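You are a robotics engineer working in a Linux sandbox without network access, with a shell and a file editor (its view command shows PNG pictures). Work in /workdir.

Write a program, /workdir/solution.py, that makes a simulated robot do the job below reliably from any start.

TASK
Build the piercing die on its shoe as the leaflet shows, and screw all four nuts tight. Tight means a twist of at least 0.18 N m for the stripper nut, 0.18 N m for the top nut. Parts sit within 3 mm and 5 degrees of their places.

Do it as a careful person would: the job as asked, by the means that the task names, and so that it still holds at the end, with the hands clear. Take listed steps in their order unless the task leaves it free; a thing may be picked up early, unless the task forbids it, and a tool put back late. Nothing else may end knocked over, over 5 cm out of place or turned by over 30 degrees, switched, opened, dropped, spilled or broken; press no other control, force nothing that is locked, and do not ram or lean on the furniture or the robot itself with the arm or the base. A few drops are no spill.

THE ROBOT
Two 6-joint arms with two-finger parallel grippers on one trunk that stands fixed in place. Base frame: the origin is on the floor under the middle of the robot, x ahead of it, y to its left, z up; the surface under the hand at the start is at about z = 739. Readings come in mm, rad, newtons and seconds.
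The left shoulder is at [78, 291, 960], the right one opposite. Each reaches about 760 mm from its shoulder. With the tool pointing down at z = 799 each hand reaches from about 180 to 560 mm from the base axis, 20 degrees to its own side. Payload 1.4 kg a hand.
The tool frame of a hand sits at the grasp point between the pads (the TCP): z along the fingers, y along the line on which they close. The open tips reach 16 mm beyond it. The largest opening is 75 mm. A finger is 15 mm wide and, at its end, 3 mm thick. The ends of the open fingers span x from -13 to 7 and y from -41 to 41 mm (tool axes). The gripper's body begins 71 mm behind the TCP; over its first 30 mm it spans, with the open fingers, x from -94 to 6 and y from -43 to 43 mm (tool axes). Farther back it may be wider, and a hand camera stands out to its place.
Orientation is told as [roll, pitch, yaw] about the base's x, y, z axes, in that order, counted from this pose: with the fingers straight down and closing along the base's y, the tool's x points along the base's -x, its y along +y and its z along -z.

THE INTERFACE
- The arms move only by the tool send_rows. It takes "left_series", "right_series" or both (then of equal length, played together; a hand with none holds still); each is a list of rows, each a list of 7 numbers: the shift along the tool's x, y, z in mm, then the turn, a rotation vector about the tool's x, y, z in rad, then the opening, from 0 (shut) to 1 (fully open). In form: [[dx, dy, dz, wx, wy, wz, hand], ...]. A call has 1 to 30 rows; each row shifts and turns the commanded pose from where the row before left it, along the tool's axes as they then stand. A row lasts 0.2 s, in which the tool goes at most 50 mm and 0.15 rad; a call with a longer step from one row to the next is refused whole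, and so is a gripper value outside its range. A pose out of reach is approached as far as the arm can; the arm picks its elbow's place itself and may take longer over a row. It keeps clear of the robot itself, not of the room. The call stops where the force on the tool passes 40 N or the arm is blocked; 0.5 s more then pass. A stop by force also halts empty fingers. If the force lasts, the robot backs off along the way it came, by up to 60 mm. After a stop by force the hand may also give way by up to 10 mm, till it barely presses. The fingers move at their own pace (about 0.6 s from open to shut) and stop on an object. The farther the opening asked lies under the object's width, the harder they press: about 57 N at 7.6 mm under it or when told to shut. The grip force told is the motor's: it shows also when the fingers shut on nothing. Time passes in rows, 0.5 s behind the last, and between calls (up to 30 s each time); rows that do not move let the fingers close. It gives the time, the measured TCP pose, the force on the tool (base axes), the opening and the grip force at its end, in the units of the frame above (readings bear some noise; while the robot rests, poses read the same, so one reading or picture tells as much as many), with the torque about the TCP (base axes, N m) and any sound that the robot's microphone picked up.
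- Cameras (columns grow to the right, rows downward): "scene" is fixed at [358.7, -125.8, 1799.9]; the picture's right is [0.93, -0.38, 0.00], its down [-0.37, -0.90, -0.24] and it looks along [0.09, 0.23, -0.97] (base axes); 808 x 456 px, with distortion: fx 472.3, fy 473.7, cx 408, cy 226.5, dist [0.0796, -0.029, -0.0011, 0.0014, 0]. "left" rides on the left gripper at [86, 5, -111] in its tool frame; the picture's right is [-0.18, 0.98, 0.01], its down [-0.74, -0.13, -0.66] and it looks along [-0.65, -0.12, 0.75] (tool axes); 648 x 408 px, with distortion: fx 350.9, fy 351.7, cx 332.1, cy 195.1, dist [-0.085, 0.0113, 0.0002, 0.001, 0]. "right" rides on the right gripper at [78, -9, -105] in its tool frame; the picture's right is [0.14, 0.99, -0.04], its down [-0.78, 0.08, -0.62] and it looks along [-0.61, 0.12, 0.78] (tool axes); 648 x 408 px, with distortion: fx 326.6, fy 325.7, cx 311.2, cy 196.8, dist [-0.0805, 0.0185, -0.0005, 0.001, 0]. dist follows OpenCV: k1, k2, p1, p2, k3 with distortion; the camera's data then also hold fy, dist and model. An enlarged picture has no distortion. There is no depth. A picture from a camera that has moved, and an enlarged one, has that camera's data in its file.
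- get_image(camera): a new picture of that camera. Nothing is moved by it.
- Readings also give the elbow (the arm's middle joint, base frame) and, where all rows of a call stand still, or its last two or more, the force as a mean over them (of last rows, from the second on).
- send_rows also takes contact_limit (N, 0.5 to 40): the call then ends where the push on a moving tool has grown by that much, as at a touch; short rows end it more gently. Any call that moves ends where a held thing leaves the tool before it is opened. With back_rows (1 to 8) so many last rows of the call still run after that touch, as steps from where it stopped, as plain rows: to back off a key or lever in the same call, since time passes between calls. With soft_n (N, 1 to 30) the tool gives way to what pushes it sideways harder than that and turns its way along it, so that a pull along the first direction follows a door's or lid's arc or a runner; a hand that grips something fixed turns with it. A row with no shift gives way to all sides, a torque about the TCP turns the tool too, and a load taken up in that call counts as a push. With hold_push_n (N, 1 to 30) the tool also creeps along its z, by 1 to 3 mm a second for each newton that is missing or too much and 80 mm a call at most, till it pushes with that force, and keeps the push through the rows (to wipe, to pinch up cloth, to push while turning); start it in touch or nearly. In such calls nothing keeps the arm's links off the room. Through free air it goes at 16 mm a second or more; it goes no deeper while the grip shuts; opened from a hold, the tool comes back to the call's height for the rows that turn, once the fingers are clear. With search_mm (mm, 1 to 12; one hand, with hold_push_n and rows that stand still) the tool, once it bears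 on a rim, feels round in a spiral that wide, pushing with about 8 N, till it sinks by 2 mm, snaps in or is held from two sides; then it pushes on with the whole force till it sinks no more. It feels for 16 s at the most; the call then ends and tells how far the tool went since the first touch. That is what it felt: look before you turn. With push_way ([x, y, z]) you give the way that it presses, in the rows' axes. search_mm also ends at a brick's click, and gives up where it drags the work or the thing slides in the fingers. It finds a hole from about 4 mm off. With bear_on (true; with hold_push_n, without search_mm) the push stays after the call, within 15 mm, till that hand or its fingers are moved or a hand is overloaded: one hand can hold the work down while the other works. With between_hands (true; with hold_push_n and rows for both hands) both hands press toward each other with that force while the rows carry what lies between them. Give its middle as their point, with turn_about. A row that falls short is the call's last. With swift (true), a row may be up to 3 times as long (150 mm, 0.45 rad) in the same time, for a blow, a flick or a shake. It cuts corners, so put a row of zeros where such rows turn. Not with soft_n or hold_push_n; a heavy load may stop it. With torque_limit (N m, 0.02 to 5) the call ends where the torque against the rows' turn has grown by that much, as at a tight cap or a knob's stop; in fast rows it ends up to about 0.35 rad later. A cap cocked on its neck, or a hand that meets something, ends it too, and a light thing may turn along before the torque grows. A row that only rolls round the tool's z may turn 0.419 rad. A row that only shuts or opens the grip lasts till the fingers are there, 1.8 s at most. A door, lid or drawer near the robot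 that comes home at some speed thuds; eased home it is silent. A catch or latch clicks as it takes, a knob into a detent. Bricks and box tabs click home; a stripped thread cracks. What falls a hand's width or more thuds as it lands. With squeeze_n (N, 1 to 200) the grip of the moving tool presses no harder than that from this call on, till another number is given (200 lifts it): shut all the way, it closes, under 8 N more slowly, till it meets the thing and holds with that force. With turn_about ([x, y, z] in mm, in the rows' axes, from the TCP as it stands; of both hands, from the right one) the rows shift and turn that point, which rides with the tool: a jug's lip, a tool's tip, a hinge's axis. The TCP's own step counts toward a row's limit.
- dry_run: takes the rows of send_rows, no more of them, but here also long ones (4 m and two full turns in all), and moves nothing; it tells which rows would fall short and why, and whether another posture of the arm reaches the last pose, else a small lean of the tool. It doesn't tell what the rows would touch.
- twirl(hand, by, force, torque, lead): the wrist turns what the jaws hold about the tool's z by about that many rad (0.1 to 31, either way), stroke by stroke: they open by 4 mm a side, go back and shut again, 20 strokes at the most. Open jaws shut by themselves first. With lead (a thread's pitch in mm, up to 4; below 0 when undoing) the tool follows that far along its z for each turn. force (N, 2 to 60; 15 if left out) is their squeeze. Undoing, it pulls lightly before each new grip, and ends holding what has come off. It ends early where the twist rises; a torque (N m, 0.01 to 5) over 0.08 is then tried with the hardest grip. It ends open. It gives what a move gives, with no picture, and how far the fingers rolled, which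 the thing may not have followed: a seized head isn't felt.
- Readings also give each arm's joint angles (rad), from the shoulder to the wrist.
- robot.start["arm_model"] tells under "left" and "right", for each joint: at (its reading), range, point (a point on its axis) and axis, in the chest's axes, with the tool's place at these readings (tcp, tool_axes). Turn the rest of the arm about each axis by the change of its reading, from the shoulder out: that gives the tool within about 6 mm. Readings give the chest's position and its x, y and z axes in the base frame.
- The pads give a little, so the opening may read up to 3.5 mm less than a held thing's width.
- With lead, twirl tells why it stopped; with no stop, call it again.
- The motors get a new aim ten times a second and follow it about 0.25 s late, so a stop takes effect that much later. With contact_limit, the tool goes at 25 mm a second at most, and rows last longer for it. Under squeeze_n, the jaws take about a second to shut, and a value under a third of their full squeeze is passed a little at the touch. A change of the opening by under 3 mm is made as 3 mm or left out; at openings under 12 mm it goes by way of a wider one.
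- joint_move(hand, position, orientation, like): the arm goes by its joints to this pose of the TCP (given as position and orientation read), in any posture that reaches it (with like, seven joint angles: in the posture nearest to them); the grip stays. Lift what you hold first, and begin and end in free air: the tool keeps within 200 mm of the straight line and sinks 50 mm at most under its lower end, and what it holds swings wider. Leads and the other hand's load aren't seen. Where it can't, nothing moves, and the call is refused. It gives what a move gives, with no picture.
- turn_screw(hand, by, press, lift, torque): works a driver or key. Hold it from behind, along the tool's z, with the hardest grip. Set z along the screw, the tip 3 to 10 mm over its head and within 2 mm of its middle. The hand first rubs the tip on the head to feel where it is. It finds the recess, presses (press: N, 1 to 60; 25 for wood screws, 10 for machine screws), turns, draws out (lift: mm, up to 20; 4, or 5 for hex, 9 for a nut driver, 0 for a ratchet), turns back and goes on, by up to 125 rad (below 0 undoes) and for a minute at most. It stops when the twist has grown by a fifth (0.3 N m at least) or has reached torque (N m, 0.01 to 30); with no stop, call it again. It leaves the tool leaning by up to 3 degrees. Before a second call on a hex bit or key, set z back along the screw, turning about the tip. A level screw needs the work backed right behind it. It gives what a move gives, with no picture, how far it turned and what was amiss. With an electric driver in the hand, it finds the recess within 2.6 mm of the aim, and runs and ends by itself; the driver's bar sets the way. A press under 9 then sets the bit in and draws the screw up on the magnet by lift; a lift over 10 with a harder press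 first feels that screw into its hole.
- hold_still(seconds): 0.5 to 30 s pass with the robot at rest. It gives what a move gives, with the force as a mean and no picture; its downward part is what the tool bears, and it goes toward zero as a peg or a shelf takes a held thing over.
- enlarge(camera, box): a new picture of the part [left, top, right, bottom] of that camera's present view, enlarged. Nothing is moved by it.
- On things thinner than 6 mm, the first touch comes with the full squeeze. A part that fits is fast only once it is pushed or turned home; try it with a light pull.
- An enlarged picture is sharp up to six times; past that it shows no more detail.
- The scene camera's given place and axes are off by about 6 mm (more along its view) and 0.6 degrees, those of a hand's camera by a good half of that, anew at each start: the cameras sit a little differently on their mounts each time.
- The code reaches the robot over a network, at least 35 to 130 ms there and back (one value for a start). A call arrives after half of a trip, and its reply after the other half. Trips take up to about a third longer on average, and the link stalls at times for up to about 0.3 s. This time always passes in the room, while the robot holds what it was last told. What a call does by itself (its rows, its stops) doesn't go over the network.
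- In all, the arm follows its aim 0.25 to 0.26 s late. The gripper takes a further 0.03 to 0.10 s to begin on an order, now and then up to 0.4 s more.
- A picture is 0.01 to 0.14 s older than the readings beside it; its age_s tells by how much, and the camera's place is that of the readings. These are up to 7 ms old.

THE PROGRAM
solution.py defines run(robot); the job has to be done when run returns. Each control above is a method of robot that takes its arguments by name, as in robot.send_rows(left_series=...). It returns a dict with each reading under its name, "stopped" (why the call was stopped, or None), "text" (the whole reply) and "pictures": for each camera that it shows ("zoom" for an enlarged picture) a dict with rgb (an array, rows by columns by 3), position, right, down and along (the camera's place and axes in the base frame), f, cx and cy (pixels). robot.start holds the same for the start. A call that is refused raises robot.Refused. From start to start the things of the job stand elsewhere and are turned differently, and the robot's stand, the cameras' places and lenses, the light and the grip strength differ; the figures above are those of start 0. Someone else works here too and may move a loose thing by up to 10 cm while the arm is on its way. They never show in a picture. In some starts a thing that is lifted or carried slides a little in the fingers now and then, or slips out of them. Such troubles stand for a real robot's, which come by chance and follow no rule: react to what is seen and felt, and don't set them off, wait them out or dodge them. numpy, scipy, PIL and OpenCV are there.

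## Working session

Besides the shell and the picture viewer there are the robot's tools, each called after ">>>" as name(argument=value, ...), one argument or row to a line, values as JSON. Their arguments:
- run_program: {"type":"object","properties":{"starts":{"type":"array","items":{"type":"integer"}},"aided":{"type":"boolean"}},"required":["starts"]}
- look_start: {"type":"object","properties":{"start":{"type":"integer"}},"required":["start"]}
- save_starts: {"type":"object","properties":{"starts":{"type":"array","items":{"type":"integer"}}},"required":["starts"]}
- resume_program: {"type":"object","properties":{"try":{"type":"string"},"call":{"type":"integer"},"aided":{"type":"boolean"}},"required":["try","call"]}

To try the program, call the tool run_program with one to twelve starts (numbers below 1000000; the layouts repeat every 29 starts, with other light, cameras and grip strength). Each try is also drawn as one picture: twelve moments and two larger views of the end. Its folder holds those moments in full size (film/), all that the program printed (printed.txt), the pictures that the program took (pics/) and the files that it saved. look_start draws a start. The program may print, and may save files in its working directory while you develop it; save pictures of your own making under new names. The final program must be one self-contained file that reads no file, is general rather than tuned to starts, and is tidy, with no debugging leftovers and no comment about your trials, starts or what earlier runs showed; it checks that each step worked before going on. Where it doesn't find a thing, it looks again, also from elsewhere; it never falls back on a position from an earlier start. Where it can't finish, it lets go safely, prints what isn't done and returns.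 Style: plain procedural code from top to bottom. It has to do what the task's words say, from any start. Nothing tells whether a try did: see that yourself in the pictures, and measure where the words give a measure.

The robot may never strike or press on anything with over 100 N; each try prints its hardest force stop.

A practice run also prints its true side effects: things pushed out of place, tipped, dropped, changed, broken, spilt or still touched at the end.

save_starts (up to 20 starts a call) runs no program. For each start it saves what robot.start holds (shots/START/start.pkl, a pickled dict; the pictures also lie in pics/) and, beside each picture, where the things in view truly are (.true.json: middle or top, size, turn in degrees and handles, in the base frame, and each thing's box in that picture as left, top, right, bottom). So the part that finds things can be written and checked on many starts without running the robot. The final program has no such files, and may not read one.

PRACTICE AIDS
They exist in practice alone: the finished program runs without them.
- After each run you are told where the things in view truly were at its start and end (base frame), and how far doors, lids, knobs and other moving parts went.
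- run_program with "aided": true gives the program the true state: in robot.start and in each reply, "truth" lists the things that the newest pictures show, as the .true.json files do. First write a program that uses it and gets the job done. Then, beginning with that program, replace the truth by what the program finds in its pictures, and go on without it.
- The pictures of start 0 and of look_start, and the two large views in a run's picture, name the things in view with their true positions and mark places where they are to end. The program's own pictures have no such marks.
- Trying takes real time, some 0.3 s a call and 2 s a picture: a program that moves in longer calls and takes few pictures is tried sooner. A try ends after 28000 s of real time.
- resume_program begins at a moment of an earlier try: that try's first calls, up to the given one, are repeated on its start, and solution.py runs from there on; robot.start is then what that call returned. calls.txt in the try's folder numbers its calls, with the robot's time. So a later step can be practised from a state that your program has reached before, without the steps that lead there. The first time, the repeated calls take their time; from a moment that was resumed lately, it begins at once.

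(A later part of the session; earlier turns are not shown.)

>>> run_program(
  starts=[200,201,202,203,204,205,206,207,208,209,210,211],
  aided=false,
)

```text
start 200: the program ran to its end; ended at 1921 s after 1266 calls; force stops 0; side effects: none; picture: runs/048_start200/film.png
truly, at the start (base frame, mm): die shoe middle [421.0, -62.0, 767.0], turned -120.0 degrees; stripper plate middle [426.0, 178.0, 760.0], turned -103.0 degrees; punch plate middle [573.0, -70.0, 759.0], turned 86.0 degrees; backing plate middle [262.0, -320.0, 752.0], turned -8.0 degrees; die button middle [320.0, -249.0, 750.0], turned -40.0 degrees; strip guide middle [316.0, 154.0, 747.0], turned 73.0 degrees; guide pillar middle [509.0, 160.0, 799.0], turned -137.0 degrees; die spring middle [305.0, 107.0, 768.0], turned -167.0 degrees; headed punch middle [480.0, -282.0, 781.0], turned -37.0 degrees; die button middle [573.0, 192.0, 750.0], turned -138.0 degrees; strip guide middle [373.0, 66.0, 747.0], turned 37.0 degrees; guide pillar middle [525.0, 105.0, 799.0], turned -34.0 degrees; die spring middle [272.0, -395.0, 768.0], turned 79.0 degrees; headed punch middle [472.0, -334.0, 781.0], turned -154.0 degrees; stripper nut middle [295.0, 7.0, 749.0], turned -28.0 degrees; top nut middle [326.0, -34.0, 749.0], turned -176.0 degrees
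truly, at the end (base frame, mm): die shoe middle [421.0, -63.0, 767.0], turned -121.0 degrees; stripper plate middle [421.0, -64.0, 780.0], turned -120.0 degrees; punch plate middle [421.0, -63.0, 836.0], turned 58.0 degrees; backing plate middle [422.0, -63.0, 845.0], turned 58.0 degrees; guide pillar middle [458.0, -3.0, 794.0], turned -139.0 degrees; guide pillar middle [385.0, -123.0, 794.0], turned -86.0 degrees; top nut middle [442.0, -30.0, 854.0], turned -128.0 degrees; top nut middle [401.0, -95.0, 854.0], turned -45.0 degrees; clamp nut middle [367.0, 453.0, 748.0], turned 47.0 degrees; stepped packer middle [440.0, 432.0, 762.0], turned -105.0 degrees; slotted strap middle [383.0, 562.0, 747.0], turned -136.0 degrees; tee bolt middle [437.0, 535.0, 776.0], turned -58.0 degrees; punch block middle [476.0, -308.0, 756.0], turned -99.0 degrees; flanged bush middle [290.0, -658.0, 756.0], turned -82.0 degrees; stripper rest middle [426.0, 178.0, 749.0], turned -103.0 degrees; address label middle [461.0, -753.0, 816.0], turned -93.0 degrees
Fitted: die button.
Fitted: die button.
Fitted: strip guide.
Fitted: strip guide.
Fitted: stripper plate.
Fitted: stripper nut.
Fitted: stripper nut.
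Fitted: guide pillar.
Fitted: guide pillar.
Fitted: die spring.
Fitted: die spring.
Fitted: punch plate.
Fitted: headed punch.
Fitted: headed punch.
Fitted: backing plate.
Fitted: top nut.
Fitted: top nut.
The die is built and its four nuts are tight.

start 201: the program ran to its end; ended at 2244 s after 1432 calls; force stops 8, the hardest at 63 N; side effects: none; picture: runs/048_start201/film.png
truly, at the start (base frame, mm): die shoe middle [391.0, 121.0, 767.0], turned 15.0 degrees; stripper plate middle [392.0, 282.0, 763.0], turned -101.0 degrees; punch plate middle [569.0, 28.0, 759.0], turned 73.0 degrees; backing plate middle [277.0, 5.0, 753.0], turned 103.0 degrees; die button middle [618.0, 280.0, 751.0], turned -134.0 degrees; strip guide middle [440.0, -7.0, 748.0], turned -171.0 degrees; guide pillar middle [567.0, 354.0, 796.0], turned -32.0 degrees; die spring middle [355.0, -16.0, 767.0], turned -51.0 degrees; headed punch middle [459.0, -119.0, 780.0], turned -165.0 degrees; die button middle [278.0, -106.0, 751.0], turned -56.0 degrees; strip guide middle [572.0, -277.0, 748.0], turned -112.0 degrees; guide pillar middle [554.0, 303.0, 796.0], turned -31.0 degrees; die spring middle [408.0, -271.0, 767.0], turned -89.0 degrees; headed punch middle [472.0, -167.0, 780.0], turned -66.0 degrees; stripper nut middle [385.0, -71.0, 750.0], turned 40.0 degrees; top nut middle [431.0, 390.0, 750.0], turned 46.0 degrees
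truly, at the end (base frame, mm): die shoe middle [392.0, 121.0, 767.0], turned 15.0 degrees; stripper plate middle [392.0, 121.0, 779.0], turned -165.0 degrees; punch plate middle [392.0, 121.0, 831.0], turned -166.0 degrees; backing plate middle [392.0, 121.0, 840.0], turned -166.0 degrees; die button middle [380.0, 118.0, 764.0], turned -130.0 degrees; guide pillar middle [328.0, 105.0, 792.0], turned 125.0 degrees; die spring middle [455.0, 137.0, 789.0], turned -91.0 degrees; headed punch middle [403.0, 124.0, 807.0], turned -99.0 degrees; die button middle [403.0, 124.0, 764.0], turned 97.0 degrees; strip guide middle [357.0, 112.0, 770.0], turned -165.0 degrees; guide pillar middle [455.0, 137.0, 792.0], turned -52.0 degrees; die spring middle [328.0, 105.0, 789.0], turned 144.0 degrees; headed punch middle [380.0, 118.0, 807.0], turned -32.0 degrees; stripper nut middle [357.0, 112.0, 790.0], turned 150.0 degrees; top nut middle [427.0, 129.0, 848.0], turned 96.0 degrees; stripper nut middle [426.0, 130.0, 790.0], turned -30.0 degrees
Fitted: die button.
Fitted: die button.
Fitted: strip guide.
Fitted: strip guide.
Fitted: stripper plate.
Fitted: stripper nut.
Fitted: stripper nut.
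Fitted: guide pillar.
Trying again, because the left arm is held up on its way.
A guide pillar is no longer where it was; seeking it.
A guide pillar is no longer where it was; seeking it.
Fitted: guide pillar.
Fitted: die spring.
Fitted: die spring.
Fitted: punch plate.
Fitted: headed punch.
Fitted: headed punch.
Fitted: backing plate.
Fitted: top nut.
Fitted: top nut.
The die is built and its four nuts are tight.

start 202: the program ran to its end; ended at 1998 s after 1237 calls; force stops 0; side effects: none; picture: runs/048_start202/film.png
truly, at the start (base frame, mm): die shoe middle [406.0, 121.0, 766.0], turned 102.0 degrees; stripper plate middle [566.0, -206.0, 761.0], turned 177.0 degrees; punch plate middle [629.0, 47.0, 759.0], turned -84.0 degrees; backing plate middle [504.0, 251.0, 752.0], turned -108.0 degrees; die button middle [424.0, 259.0, 750.0], turned 115.0 degrees; strip guide middle [316.0, 301.0, 747.0], turned 127.0 degrees; guide pillar middle [618.0, 266.0, 795.0], turned 42.0 degrees; die spring middle [391.0, 520.0, 767.0], turned -114.0 degrees; headed punch middle [633.0, -102.0, 779.0], turned 45.0 degrees; die button middle [567.0, 74.0, 750.0], turned 162.0 degrees; strip guide middle [457.0, 310.0, 747.0], turned -20.0 degrees; guide pillar middle [584.0, 225.0, 795.0], turned 158.0 degrees; die spring middle [457.0, -39.0, 767.0], turned 62.0 degrees; headed punch middle [627.0, -150.0, 779.0], turned -6.0 degrees; stripper nut middle [378.0, -9.0, 749.0], turned -45.0 degrees; top nut middle [471.0, 20.0, 749.0], turned 135.0 degrees
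truly, at the end (base frame, mm): die shoe middle [406.0, 121.0, 766.0], turned 102.0 degrees; stripper plate middle [406.0, 121.0, 778.0], turned -79.0 degrees; punch plate middle [406.0, 121.0, 829.0], turned 100.0 degrees; backing plate middle [407.0, 120.0, 838.0], turned -80.0 degrees; die button middle [409.0, 109.0, 764.0], turned -24.0 degrees; strip guide middle [413.0, 86.0, 769.0], turned 101.0 degrees; guide pillar middle [394.0, 184.0, 791.0], turned -36.0 degrees; die spring middle [419.0, 57.0, 788.0], turned 96.0 degrees; strip guide middle [399.0, 155.0, 769.0], turned -78.0 degrees; guide pillar middle [419.0, 57.0, 791.0], turned 58.0 degrees; top nut middle [400.0, 156.0, 846.0], turned -31.0 degrees; top nut middle [413.0, 86.0, 846.0], turned -101.0 degrees; nylon roller middle [429.0, -536.0, 757.0], turned -135.0 degrees; stepped packer middle [458.0, 597.0, 765.0], turned -42.0 degrees; flanged bush middle [551.0, -531.0, 756.0], turned -142.0 degrees; vee pulley middle [520.0, -651.0, 756.0], turned -81.0 degrees
Fitted: die button.
Fitted: die button.
Fitted: strip guide.
Fitted: strip guide.
Fitted: stripper plate.
Fitted: stripper nut.
Fitted: stripper nut.
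Fitted: guide pillar.
Fitted: guide pillar.
Fitted: die spring.
Fitted: die spring.
Fitted: punch plate.
Fitted: headed punch.
Fitted: headed punch.
Trying again, because the backing plate does not go onto its place.
A backing plate is no longer where it was; seeking it.
Fitted: backing plate.
Fitted: top nut.
Fitted: top nut.
The die is built and its four nuts are tight.

start 203: the program ran to its end; ended at 1962 s after 1273 calls; force stops 0; side effects: none; picture: runs/048_start203/film.png
truly, at the start (base frame, mm): die shoe middle [528.0, 78.0, 763.0], turned -95.0 degrees; stripper plate middle [517.0, -80.0, 760.0], turned 4.0 degrees; punch plate middle [630.0, 145.0, 756.0], turned 122.0 degrees; backing plate middle [510.0, 333.0, 749.0], turned 68.0 degrees; die button middle [425.0, -243.0, 747.0], turned 170.0 degrees; strip guide middle [426.0, 40.0, 745.0], turned -30.0 degrees; guide pillar middle [651.0, 398.0, 793.0], turned 52.0 degrees; die spring middle [494.0, 433.0, 764.0], turned 163.0 degrees; headed punch middle [648.0, -103.0, 777.0], turned -88.0 degrees; die button middle [584.0, 9.0, 747.0], turned 97.0 degrees; strip guide middle [456.0, 235.0, 745.0], turned -69.0 degrees; guide pillar middle [664.0, 346.0, 793.0], turned 75.0 degrees; die spring middle [392.0, 134.0, 764.0], turned 178.0 degrees; headed punch middle [674.0, -146.0, 777.0], turned 170.0 degrees; stripper nut middle [344.0, 106.0, 746.0], turned -18.0 degrees; top nut middle [362.0, -50.0, 746.0], turned 112.0 degrees
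truly, at the end (base frame, mm): die shoe middle [527.0, 78.0, 763.0], turned -96.0 degrees; stripper plate middle [527.0, 78.0, 776.0], turned 84.0 degrees; punch plate middle [612.0, 120.0, 756.0], turned 115.0 degrees; backing plate middle [510.0, 333.0, 749.0], turned 68.0 degrees; strip guide middle [524.0, 42.0, 767.0], turned 84.0 degrees; guide pillar middle [534.0, 144.0, 789.0], turned -45.0 degrees; die spring middle [494.0, 433.0, 764.0], turned 163.0 degrees; headed punch middle [648.0, -103.0, 777.0], turned -88.0 degrees; guide pillar middle [537.0, -65.0, 746.0], turned 79.0 degrees; die spring middle [392.0, 134.0, 764.0], turned 178.0 degrees; headed punch middle [674.0, -146.0, 777.0], turned 170.0 degrees; stripper nut middle [531.0, 114.0, 787.0], turned -32.0 degrees; top nut middle [362.0, -50.0, 746.0], turned 112.0 degrees; stripper nut middle [523.0, 42.0, 787.0], turned 38.0 degrees; top nut middle [431.0, 120.0, 746.0], turned -142.0 degrees; nylon roller middle [400.0, -625.0, 755.0], turned -135.0 degrees
Fitted: die button.
Fitted: die button.
A strip guide is no longer where it was; seeking it.
Fitted: strip guide.
Fitted: strip guide.
Fitted: stripper plate.
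Fitted: stripper nut.
Fitted: stripper nut.
Fitted: guide pillar.
A guide pillar is no longer where it was; seeking it.
Trying again, because a guide pillar is not to be found.
Trying again, because a guide pillar is not to be found.
Trying again, because a guide pillar is not to be found.
Trying again, because a guide pillar is not to be found.
Stopped because a guide pillar is not to be found. Not fitted: 1 x guide pillar, 2 x die spring, 1 x punch plate, 2 x headed punch, 1 x backing plate, 2 x top nut.

start 204: the program ran to its end; ended at 1965 s after 1363 calls; force stops 0; side effects: none; picture: runs/048_start204/film.png
truly, at the start (base frame, mm): die shoe middle [478.0, 29.0, 772.0], turned -98.0 degrees; stripper plate middle [359.0, 146.0, 767.0], turned 123.0 degrees; punch plate middle [610.0, 1.0, 765.0], turned -74.0 degrees; backing plate middle [418.0, -158.0, 758.0], turned -121.0 degrees; die button middle [349.0, 251.0, 756.0], turned 77.0 degrees; strip guide middle [688.0, -301.0, 753.0], turned -91.0 degrees; guide pillar middle [470.0, 257.0, 803.0], turned 179.0 degrees; die spring middle [686.0, 268.0, 773.0], turned 18.0 degrees; headed punch middle [550.0, -126.0, 786.0], turned 175.0 degrees; die button middle [532.0, -271.0, 756.0], turned -31.0 degrees; strip guide middle [348.0, -11.0, 753.0], turned -64.0 degrees; guide pillar middle [458.0, 203.0, 803.0], turned -19.0 degrees; die spring middle [400.0, -292.0, 773.0], turned -80.0 degrees; headed punch middle [551.0, -177.0, 786.0], turned 142.0 degrees; stripper nut middle [279.0, 129.0, 755.0], turned -143.0 degrees; top nut middle [489.0, -244.0, 755.0], turned 142.0 degrees
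truly, at the end (base frame, mm): punch plate middle [480.0, 29.0, 838.0], turned 81.0 degrees; backing plate middle [479.0, 29.0, 847.0], turned -100.0 degrees; guide pillar middle [470.0, -37.0, 799.0], turned 131.0 degrees; top nut middle [474.0, -7.0, 856.0], turned 117.0 degrees; top nut middle [485.0, 66.0, 856.0], turned -133.0 degrees; clamp nut middle [418.0, 525.0, 755.0], turned 133.0 degrees; flanged bush middle [314.0, -671.0, 761.0], turned -95.0 degrees; tee bolt middle [493.0, 548.0, 782.0], turned -58.0 degrees; nylon roller middle [243.0, -702.0, 765.0], turned -72.0 degrees; pillar block middle [464.0, 230.0, 762.0], turned -102.0 degrees; stripper rest middle [356.0, 154.0, 755.0], turned -66.0 degrees; slotted strap middle [469.0, 646.0, 753.0], turned -63.0 degrees; stepped packer middle [568.0, 473.0, 769.0], turned -115.0 degrees; vee pulley middle [379.0, -745.0, 761.0], turned -134.0 degrees; label feeder middle [516.0, -700.0, 785.0], turned -95.0 degrees; punch block middle [551.0, -152.0, 762.0], turned -89.0 degrees
Fitted: die button.
Fitted: die button.
Fitted: strip guide.
Fitted: strip guide.
Fitted: stripper plate.
Fitted: stripper nut.
Fitted: stripper nut.
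Fitted: guide pillar.
Fitted: guide pillar.
Fitted: die spring.
Fitted: die spring.
Trying again, because the punch plate does not go home.
Fitted: punch plate.
Fitted: headed punch.
Fitted: headed punch.
Fitted: backing plate.
Fitted: top nut.
Fitted: top nut.
The die is built and its four nuts are tight.

start 205: the program ran to its end; ended at 1933 s after 1257 calls; force stops 1, the hardest at 111 N; side effects: none; picture: runs/048_start205/film.png
truly, at the start (base frame, mm): die shoe middle [484.0, -43.0, 765.0], turned -85.0 degrees; stripper plate middle [516.0, 104.0, 759.0], turned -65.0 degrees; punch plate middle [644.0, -89.0, 757.0], turned -72.0 degrees; backing plate middle [340.0, -462.0, 750.0], turned -102.0 degrees; die button middle [543.0, -256.0, 748.0], turned 100.0 degrees; strip guide middle [413.0, 167.0, 745.0], turned 28.0 degrees; guide pillar middle [628.0, 111.0, 797.0], turned 141.0 degrees; die spring middle [555.0, -112.0, 766.0], turned -20.0 degrees; headed punch middle [475.0, -323.0, 779.0], turned 4.0 degrees; die button middle [347.0, 163.0, 748.0], turned 55.0 degrees; strip guide middle [386.0, -127.0, 745.0], turned 115.0 degrees; guide pillar middle [628.0, 54.0, 797.0], turned 132.0 degrees; die spring middle [497.0, -198.0, 766.0], turned -63.0 degrees; headed punch middle [478.0, -376.0, 779.0], turned -53.0 degrees; stripper nut middle [348.0, 56.0, 747.0], turned -143.0 degrees; top nut middle [331.0, -288.0, 747.0], turned 66.0 degrees
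truly, at the end (base frame, mm): die shoe middle [485.0, -43.0, 765.0], turned -86.0 degrees; stripper plate middle [486.0, -43.0, 778.0], turned -86.0 degrees; punch plate middle [485.0, -42.0, 834.0], turned -87.0 degrees; backing plate middle [485.0, -42.0, 843.0], turned 92.0 degrees; guide pillar middle [489.0, -112.0, 792.0], turned 112.0 degrees; guide pillar middle [481.0, 28.0, 792.0], turned 64.0 degrees; top nut middle [483.0, -4.0, 852.0], turned -44.0 degrees; top nut middle [487.0, -80.0, 852.0], turned -151.0 degrees; punch block middle [477.0, -350.0, 754.0], turned -87.0 degrees; clamp nut middle [479.0, 402.0, 746.0], turned 118.0 degrees; slotted strap middle [478.0, 524.0, 745.0], turned -72.0 degrees; nylon roller middle [313.0, -716.0, 756.0], turned -54.0 degrees; tee bolt middle [564.0, 476.0, 774.0], turned -72.0 degrees; stepped packer middle [571.0, 393.0, 763.0], turned -114.0 degrees; flanged bush middle [399.0, -755.0, 754.0], turned -152.0 degrees; bearing block middle [626.0, 497.0, 749.0], turned -49.0 degrees
Fitted: die button.
Fitted: die button.
Fitted: strip guide.
Fitted: strip guide.
Fitted: stripper plate.
Fitted: stripper nut.
Fitted: stripper nut.
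Fitted: guide pillar.
Fitted: guide pillar.
Fitted: die spring.
Fitted: die spring.
Fitted: punch plate.
Fitted: headed punch.
Fitted: headed punch.
Fitted: backing plate.
Fitted: top nut.
Fitted: top nut.
The die is built and its four nuts are tight.

start 206: the program ran to its end; ended at 2051 s after 1428 calls; force stops 0; side effects: none; picture: runs/048_start206/film.png
truly, at the start (base frame, mm): die shoe middle [490.0, 39.0, 767.0], turned 86.0 degrees; stripper plate middle [344.0, -201.0, 763.0], turned -71.0 degrees; punch plate middle [594.0, 9.0, 760.0], turned -105.0 degrees; backing plate middle [482.0, 255.0, 752.0], turned -85.0 degrees; die button middle [638.0, -67.0, 750.0], turned -170.0 degrees; strip guide middle [360.0, 68.0, 748.0], turned -47.0 degrees; guide pillar middle [628.0, 239.0, 798.0], turned -27.0 degrees; die spring middle [692.0, 315.0, 768.0], turned -149.0 degrees; headed punch middle [606.0, -170.0, 781.0], turned 49.0 degrees; die button middle [370.0, 287.0, 750.0], turned 123.0 degrees; strip guide middle [331.0, 343.0, 748.0], turned 77.0 degrees; guide pillar middle [628.0, 183.0, 798.0], turned 141.0 degrees; die spring middle [401.0, -90.0, 768.0], turned 1.0 degrees; headed punch middle [617.0, -221.0, 781.0], turned 43.0 degrees; stripper nut middle [374.0, 180.0, 749.0], turned -159.0 degrees; top nut middle [334.0, -279.0, 749.0], turned 76.0 degrees
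truly, at the end (base frame, mm): die shoe middle [490.0, 39.0, 767.0], turned 86.0 degrees; stripper plate middle [490.0, 39.0, 780.0], turned -94.0 degrees; punch plate middle [490.0, 39.0, 835.0], turned 85.0 degrees; backing plate middle [490.0, 39.0, 844.0], turned -96.0 degrees; guide pillar middle [496.0, 108.0, 794.0], turned -99.0 degrees; die button middle [491.0, 51.0, 765.0], turned -84.0 degrees; strip guide middle [493.0, 76.0, 771.0], turned 86.0 degrees; guide pillar middle [484.0, -30.0, 794.0], turned 109.0 degrees; top nut middle [486.0, 2.0, 852.0], turned 145.0 degrees; top nut middle [494.0, 77.0, 852.0], turned -33.0 degrees; clamp nut middle [396.0, 529.0, 749.0], turned 75.0 degrees; stripper rest middle [348.0, -208.0, 750.0], turned -69.0 degrees; nylon roller middle [310.0, -672.0, 758.0], turned -102.0 degrees; flanged bush middle [464.0, -591.0, 756.0], turned -67.0 degrees; slotted strap middle [452.0, 625.0, 748.0], turned -71.0 degrees; tee bolt middle [514.0, 572.0, 776.0], turned -105.0 degrees
Fitted: die button.
Fitted: die button.
Fitted: strip guide.
Fitted: strip guide.
Fitted: stripper plate.
Fitted: stripper nut.
Fitted: stripper nut.
Fitted: guide pillar.
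Fitted: guide pillar.
Fitted: die spring.
Fitted: die spring.
Fitted: punch plate.
Fitted: headed punch.
Fitted: headed punch.
Fitted: backing plate.
Fitted: top nut.
Fitted: top nut.
The die is built and its four nuts are tight.

start 207: the program ran to its end; ended at 1836 s after 1208 calls; force stops 0; side effects: none; picture: runs/048_start207/film.png
truly, at the start (base frame, mm): die shoe middle [427.0, 42.0, 755.0], turned 96.0 degrees; stripper plate middle [328.0, -196.0, 750.0], turned 60.0 degrees; punch plate middle [523.0, 45.0, 748.0], turned 94.0 degrees; backing plate middle [384.0, 267.0, 741.0], turned -107.0 degrees; die button middle [444.0, -175.0, 739.0], turned 21.0 degrees; strip guide middle [314.0, 115.0, 737.0], turned 12.0 degrees; guide pillar middle [586.0, 318.0, 784.0], turned 145.0 degrees; die spring middle [526.0, 491.0, 756.0], turned 158.0 degrees; headed punch middle [545.0, -127.0, 768.0], turned -109.0 degrees; die button middle [406.0, -117.0, 739.0], turned -174.0 degrees; strip guide middle [484.0, 347.0, 737.0], turned -67.0 degrees; guide pillar middle [585.0, 265.0, 784.0], turned 51.0 degrees; die spring middle [634.0, 78.0, 756.0], turned 178.0 degrees; headed punch middle [544.0, -176.0, 768.0], turned -78.0 degrees; stripper nut middle [517.0, 193.0, 738.0], turned 101.0 degrees; top nut middle [262.0, 275.0, 738.0], turned -151.0 degrees
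truly, at the end (base frame, mm): die shoe middle [428.0, 42.0, 755.0], turned 96.0 degrees; stripper plate middle [428.0, 42.0, 767.0], turned 96.0 degrees; punch plate middle [428.0, 42.0, 819.0], turned 95.0 degrees; backing plate middle [428.0, 42.0, 827.0], turned 95.0 degrees; strip guide middle [425.0, 77.0, 758.0], turned -84.0 degrees; guide pillar middle [422.0, 107.0, 780.0], turned 64.0 degrees; die spring middle [435.0, -23.0, 777.0], turned 77.0 degrees; strip guide middle [433.0, 7.0, 758.0], turned -84.0 degrees; top nut middle [425.0, 77.0, 835.0], turned 2.0 degrees; top nut middle [432.0, 6.0, 835.0], turned -160.0 degrees; nylon roller middle [323.0, -612.0, 748.0], turned -74.0 degrees; stepped packer middle [459.0, 524.0, 753.0], turned -125.0 degrees; flanged bush middle [481.0, -523.0, 745.0], turned -112.0 degrees; vee pulley middle [396.0, -646.0, 744.0], turned -88.0 degrees; stripper rest middle [328.0, -196.0, 739.0], turned 60.0 degrees; pillar block middle [585.0, 292.0, 745.0], turned -92.0 degrees
Fitted: die button.
Fitted: die button.
Fitted: strip guide.
Fitted: strip guide.
Fitted: stripper plate.
Fitted: stripper nut.
Fitted: stripper nut.
Fitted: guide pillar.
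Fitted: guide pillar.
Fitted: die spring.
Fitted: die spring.
Fitted: punch plate.
Fitted: headed punch.
Fitted: headed punch.
Fitted: backing plate.
Fitted: top nut.
Fitted: top nut.
The die is built and its four nuts are tight.

start 208: the program ran to its end; ended at 2066 s after 1345 calls; force stops 0; side effects: none; picture: runs/048_start208/film.png
truly, at the start (base frame, mm): die shoe middle [493.0, 116.0, 772.0], turned -74.0 degrees; stripper plate middle [514.0, -111.0, 770.0], turned 33.0 degrees; punch plate middle [610.0, 92.0, 765.0], turned -87.0 degrees; backing plate middle [443.0, 278.0, 758.0], turned 73.0 degrees; die button middle [389.0, 304.0, 756.0], turned -36.0 degrees; strip guide middle [398.0, -13.0, 754.0], turned 159.0 degrees; guide pillar middle [619.0, 302.0, 800.0], turned -98.0 degrees; die spring middle [580.0, 386.0, 772.0], turned 61.0 degrees; headed punch middle [609.0, -63.0, 784.0], turned -124.0 degrees; die button middle [407.0, 169.0, 756.0], turned -105.0 degrees; strip guide middle [317.0, -25.0, 754.0], turned -121.0 degrees; guide pillar middle [593.0, 258.0, 800.0], turned 81.0 degrees; die spring middle [503.0, -34.0, 772.0], turned 161.0 degrees; headed punch middle [619.0, -109.0, 784.0], turned -80.0 degrees; stripper nut middle [379.0, -95.0, 755.0], turned -10.0 degrees; top nut middle [431.0, 468.0, 755.0], turned -54.0 degrees
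truly, at the end (base frame, mm): die shoe middle [497.0, 118.0, 772.0], turned -75.0 degrees; stripper plate middle [497.0, 118.0, 784.0], turned -75.0 degrees; punch plate middle [497.0, 118.0, 833.0], turned 103.0 degrees; backing plate middle [497.0, 118.0, 841.0], turned -77.0 degrees; die button middle [499.0, 107.0, 770.0], turned 100.0 degrees; strip guide middle [488.0, 151.0, 775.0], turned 105.0 degrees; guide pillar middle [482.0, 178.0, 796.0], turned -170.0 degrees; die spring middle [512.0, 57.0, 793.0], turned 6.0 degrees; headed punch middle [494.0, 129.0, 810.0], turned -98.0 degrees; die button middle [494.0, 129.0, 770.0], turned 180.0 degrees; strip guide middle [505.0, 85.0, 775.0], turned -76.0 degrees; guide pillar middle [512.0, 57.0, 796.0], turned 41.0 degrees; die spring middle [481.0, 179.0, 793.0], turned 136.0 degrees; headed punch middle [499.0, 107.0, 810.0], turned -76.0 degrees; stripper nut middle [488.0, 151.0, 794.0], turned 133.0 degrees; top nut middle [504.0, 85.0, 849.0], turned -144.0 degrees
Fitted: die button.
Fitted: die button.
Fitted: strip guide.
A strip guide is no longer where it was; seeking it.
Fitted: strip guide.
Fitted: stripper plate.
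Fitted: stripper nut.
Fitted: stripper nut.
Fitted: guide pillar.
Fitted: guide pillar.
Fitted: die spring.
Fitted: die spring.
Fitted: punch plate.
Fitted: headed punch.
Fitted: headed punch.
Fitted: backing plate.
Fitted: top nut.
Fitted: top nut.
The die is built and its four nuts are tight.

start 209: the program ran to its end; ended at 1976 s after 1282 calls; force stops 0; side effects: none; picture: runs/048_start209/film.png
truly, at the start (base frame, mm): die shoe middle [447.0, 16.0, 760.0], turned -90.0 degrees; stripper plate middle [265.0, -49.0, 756.0], turned 81.0 degrees; punch plate middle [560.0, 66.0, 753.0], turned 107.0 degrees; backing plate middle [432.0, 226.0, 746.0], turned -53.0 degrees; die button middle [268.0, -210.0, 744.0], turned 76.0 degrees; strip guide middle [459.0, 369.0, 742.0], turned 139.0 degrees; guide pillar middle [524.0, 296.0, 788.0], turned 133.0 degrees; die spring middle [591.0, 188.0, 761.0], turned -136.0 degrees; headed punch middle [575.0, -152.0, 772.0], turned 37.0 degrees; die button middle [385.0, -282.0, 744.0], turned 174.0 degrees; strip guide middle [343.0, 126.0, 742.0], turned 94.0 degrees; guide pillar middle [542.0, 248.0, 788.0], turned -56.0 degrees; die spring middle [491.0, -153.0, 761.0], turned 145.0 degrees; headed punch middle [577.0, -200.0, 772.0], turned -178.0 degrees; stripper nut middle [385.0, 24.0, 744.0], turned 21.0 degrees; top nut middle [407.0, -147.0, 744.0], turned -77.0 degrees
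truly, at the end (base frame, mm): die shoe middle [449.0, 17.0, 760.0], turned -91.0 degrees; stripper plate middle [449.0, 16.0, 772.0], turned 89.0 degrees; punch plate middle [449.0, 17.0, 821.0], turned 88.0 degrees; backing plate middle [448.0, 17.0, 830.0], turned 88.0 degrees; strip guide middle [449.0, -18.0, 763.0], turned 90.0 degrees; guide pillar middle [450.0, 79.0, 784.0], turned -45.0 degrees; die spring middle [450.0, 79.0, 781.0], turned 159.0 degrees; strip guide middle [449.0, 51.0, 763.0], turned 89.0 degrees; guide pillar middle [447.0, -46.0, 784.0], turned -94.0 degrees; die spring middle [447.0, -46.0, 781.0], turned 151.0 degrees; headed punch middle [449.0, 28.0, 798.0], turned -137.0 degrees; stripper nut middle [449.0, 51.0, 782.0], turned -71.0 degrees; top nut middle [450.0, 51.0, 837.0], turned 8.0 degrees; stripper nut middle [448.0, -18.0, 782.0], turned 16.0 degrees; top nut middle [448.0, -17.0, 837.0], turned -51.0 degrees; clamp nut middle [317.0, 479.0, 744.0], turned 57.0 degrees
Fitted: die button.
Fitted: die button.
Fitted: strip guide.
Fitted: strip guide.
Fitted: stripper plate.
Fitted: stripper nut.
Fitted: stripper nut.
Fitted: guide pillar.
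Fitted: guide pillar.
Fitted: die spring.
Fitted: die spring.
Fitted: punch plate.
Fitted: headed punch.
Fitted: headed punch.
A backing plate is no longer where it was; seeking it.
A backing plate is no longer where it was; seeking it.
A backing plate is no longer where it was; seeking it.
Fitted: backing plate.
Fitted: top nut.
Fitted: top nut.
The die is built and its four nuts are tight.

start 210: the program ran to its end; ended at 2116 s after 1311 calls; force stops 0; side effects: none; picture: runs/048_start210/film.png
truly, at the start (base frame, mm): die shoe middle [418.0, 79.0, 760.0], turned 173.0 degrees; stripper plate middle [411.0, 192.0, 755.0], turned -73.0 degrees; punch plate middle [536.0, 138.0, 753.0], turned 106.0 degrees; backing plate middle [423.0, -136.0, 746.0], turned 48.0 degrees; die button middle [356.0, -14.0, 744.0], turned -29.0 degrees; strip guide middle [308.0, 212.0, 742.0], turned -45.0 degrees; guide pillar middle [557.0, 409.0, 788.0], turned -98.0 degrees; die spring middle [306.0, 377.0, 761.0], turned 24.0 degrees; headed punch middle [536.0, -93.0, 772.0], turned -174.0 degrees; die button middle [333.0, -180.0, 744.0], turned -94.0 degrees; strip guide middle [274.0, 317.0, 742.0], turned 74.0 degrees; guide pillar middle [577.0, 362.0, 788.0], turned 148.0 degrees; die spring middle [292.0, -123.0, 761.0], turned 122.0 degrees; headed punch middle [552.0, -137.0, 772.0], turned 166.0 degrees; stripper nut middle [294.0, 66.0, 743.0], turned -1.0 degrees; top nut middle [236.0, 515.0, 743.0], turned 79.0 degrees
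truly, at the end (base frame, mm): 
Fitted: die button.
Fitted: die button.
Fitted: strip guide.
Fitted: strip guide.
Fitted: stripper plate.
Fitted: stripper nut.
Fitted: stripper nut.
Fitted: guide pillar.
Fitted: guide pillar.
Fitted: die spring.
Fitted: die spring.
Fitted: punch plate.
Fitted: headed punch.
Fitted: headed punch.
A backing plate is no longer where it was; seeking it.
Fitted: backing plate.
Fitted: top nut.
Fitted: top nut.
The die is built and its four nuts are tight.

start 211: the program ran to its end; ended at 2041 s after 1379 calls; force stops 0; side effects: none; picture: runs/048_start211/film.png
truly, at the start (base frame, mm): die shoe middle [471.0, 46.0, 772.0], turned -95.0 degrees; stripper plate middle [405.0, -132.0, 768.0], turned -152.0 degrees; punch plate middle [613.0, 174.0, 765.0], turned -108.0 degrees; backing plate middle [462.0, 226.0, 758.0], turned -96.0 degrees; die button middle [381.0, 102.0, 756.0], turned -77.0 degrees; strip guide middle [325.0, 161.0, 754.0], turned -147.0 degrees; guide pillar middle [592.0, 368.0, 801.0], turned -112.0 degrees; die spring middle [340.0, 104.0, 773.0], turned -59.0 degrees; headed punch middle [523.0, -135.0, 785.0], turned -86.0 degrees; die button middle [321.0, -141.0, 756.0], turned 124.0 degrees; strip guide middle [382.0, 197.0, 754.0], turned -110.0 degrees; guide pillar middle [616.0, 321.0, 801.0], turned 174.0 degrees; die spring middle [587.0, 9.0, 773.0], turned 117.0 degrees; headed punch middle [547.0, -178.0, 785.0], turned -14.0 degrees; stripper nut middle [352.0, 420.0, 755.0], turned -89.0 degrees; top nut middle [375.0, 318.0, 755.0], turned -99.0 degrees
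truly, at the end (base frame, mm): die shoe middle [473.0, 46.0, 772.0], turned -95.0 degrees; stripper plate middle [473.0, 46.0, 784.0], turned -94.0 degrees; punch plate middle [473.0, 46.0, 835.0], turned -96.0 degrees; backing plate middle [473.0, 46.0, 843.0], turned -96.0 degrees; guide pillar middle [479.0, 110.0, 797.0], turned 142.0 degrees; die spring middle [479.0, 110.0, 794.0], turned 125.0 degrees; guide pillar middle [467.0, -17.0, 797.0], turned 111.0 degrees; stripper nut middle [476.0, 81.0, 795.0], turned -64.0 degrees; top nut middle [477.0, 81.0, 851.0], turned -98.0 degrees; top nut middle [469.0, 11.0, 851.0], turned 91.0 degrees; flanged bush middle [443.0, -487.0, 764.0], turned -56.0 degrees; nylon roller middle [354.0, -649.0, 765.0], turned -85.0 degrees; address label middle [570.0, -579.0, 824.0], turned -89.0 degrees; vee pulley middle [482.0, -659.0, 764.0], turned -68.0 degrees; stripper rest middle [397.0, -119.0, 756.0], turned -136.0 degrees; pillar block middle [604.0, 344.0, 762.0], turned -62.0 degrees
Fitted: die button.
Fitted: die button.
Fitted: strip guide.
Fitted: strip guide.
Fitted: stripper plate.
Fitted: stripper nut.
Fitted: stripper nut.
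Fitted: guide pillar.
Fitted: guide pillar.
Fitted: die spring.
Fitted: die spring.
Fitted: punch plate.
Fitted: headed punch.
Fitted: headed punch.
Fitted: backing plate.
Fitted: top nut.
Fitted: top nut.
The die is built and its four nuts are tight.
```

```bash
cd /workdir; ls runs/048_start205; head -5 runs/048_start205/calls.txt | cut -c1-400; grep -n -i "stop" runs/048_start205/calls.txt | cut -c1-300 | head -40
```

```text
calls.txt
film
film.png
pics
printed.txt
solution.py
1 2.4 s send_rows
2 2.6 s enlarge
3 7.2 s send_rows
4 7.3 s enlarge
5 9.9 s send_rows
```

View /workdir/runs/048_start205/film.png

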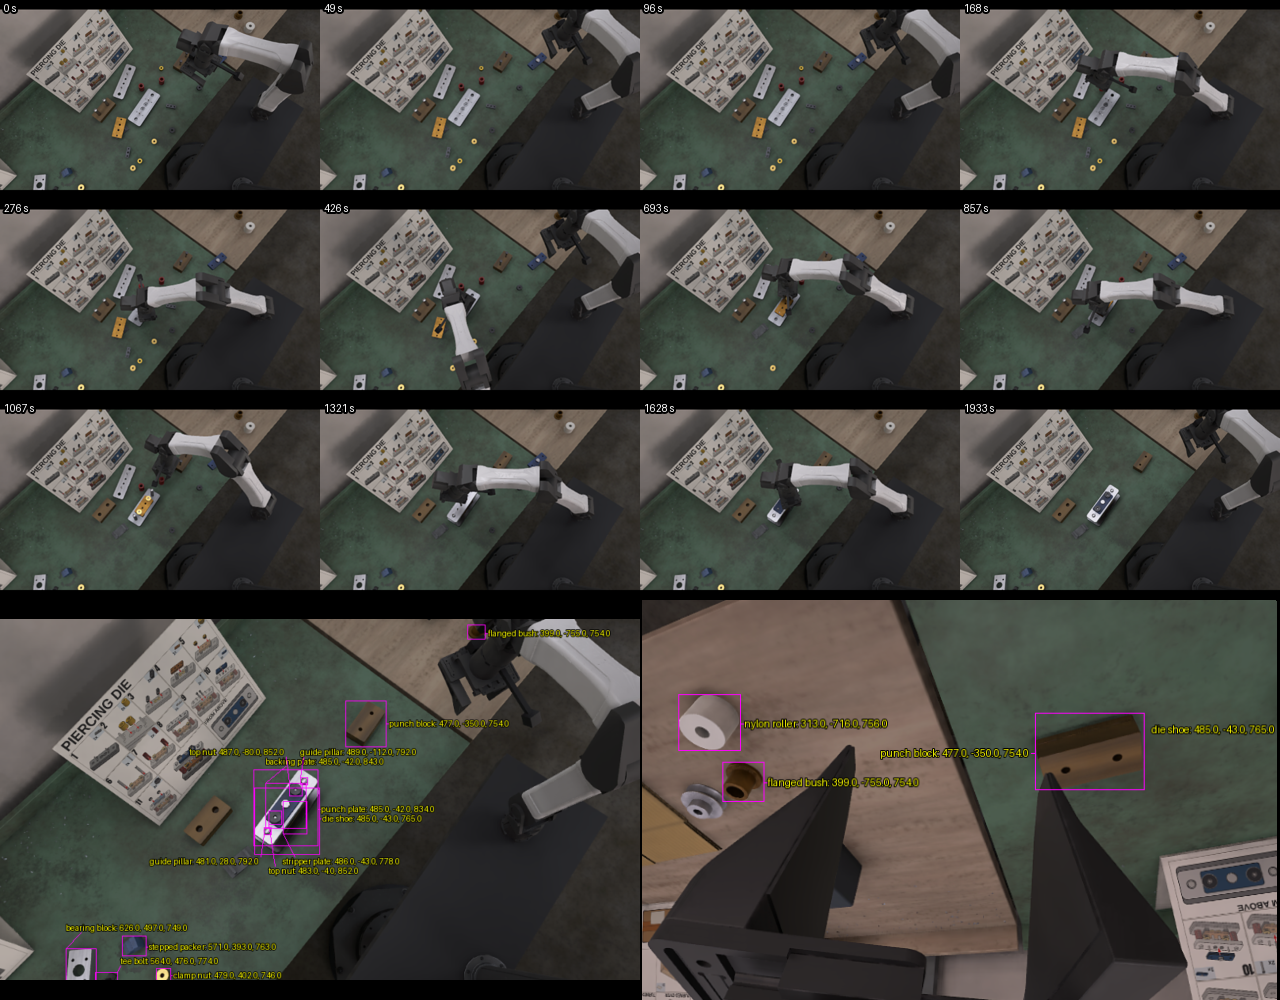

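```bash
cd /workdir && ls runs/048_start205/pics | head -8; ls runs/048_start205/pics | wc -l; cat runs/048_start205/pics/$(ls runs/048_start205/pics | grep json | sed -n 20p); echo; tail -5 runs/048_start205/calls.txt; awk '{print NF}' runs/048_start205/calls.txt | sort | uniq -c; ls runs/048_start205/film; grep -h "  ! send_rows" runs/04[67]*/log.txt | grep -v -i "torque\|twist" | cut -c1-260 | awk '{$1="";$2="";print}' | sed 's/[0-9.]\+/N/g' | sort | uniq -c | sort -rn | head
```

```text
000_left.json
000_left.png
000_right.json
000_right.png
000_scene.json
000_scene.png
002_zoom.json
002_zoom.png
960
{"position": [303.5, 2.9, 974.5], "right": [0.3528, 0.9355, 0.022], "down": [0.5387, -0.2222, 0.8127], "along": [0.7651, -0.2749, -0.5823], "f": 454.9, "cx": 277.0, "cy": 132.8, "age_s": 0.042}
1253 1927.2 s enlarge
1254 1927.5 s enlarge
1255 1927.7 s enlarge
1256 1932.0 s send_rows
1257 1933.0 s send_rows
   1257 4
00_0s.png
01_49s.png
02_96s.png
03_168s.png
04_276s.png
05_426s.png
06_693s.png
07_857s.png
08_1067s.png
09_1321s.png
10_1628s.png
11_1933s.png
    444   ! send_rows None {'hardest press of base, trunk or arm so far': 'N N'}
     11   ! send_rows stopped in row N (right hand): the force on the tool passed its limit at N N (the readings are from after the stop); the commanded pose is now the measured one {'stopped in row N (right hand)': 'the force on the tool passed its limit
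     10   ! send_rows None {'the right forearm leant on something, up to N N': '', 'hardest press of base, trunk or arm so far': 'N N'}
      6   ! send_rows stopped in row N (left hand): the held thing left the tool; the commanded pose is now the measured one {'stopped in row N (left hand)': 'the held thing left the tool; the commanded pose is now the measured one'}
      6   ! send_rows None {'left hand out of reach, approached as far as the arm can': "row N (row N: the arm can't take that pose from this posture; short by N mm and N rad)"}
      5   ! send_rows stopped in row N (right hand): the held thing left the tool; the commanded pose is now the measured one {'stopped in row N (right hand)': 'the held thing left the tool; the commanded pose is now the measured one'}
      4   ! send_rows None {'the right forearm leant on something, up to N N': ''}
      4   ! send_rows None {'left hand out of reach, approached as far as the arm can': 'row N (row N: the arm would meet the other arm; short by N mm and N rad)'}
      3   ! send_rows stopped in row N (left hand): the force on the tool passed its limit at N N (the readings are from after the stop); the commanded pose is now the measured one {'stopped in row N (left hand)': 'the force on the tool passed its limit at
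      3   ! send_rows None {'right hand out of reach, approached as far as the arm can': "row N (row N: the arm can't take that pose from this posture; short by N mm and N rad)"}
```

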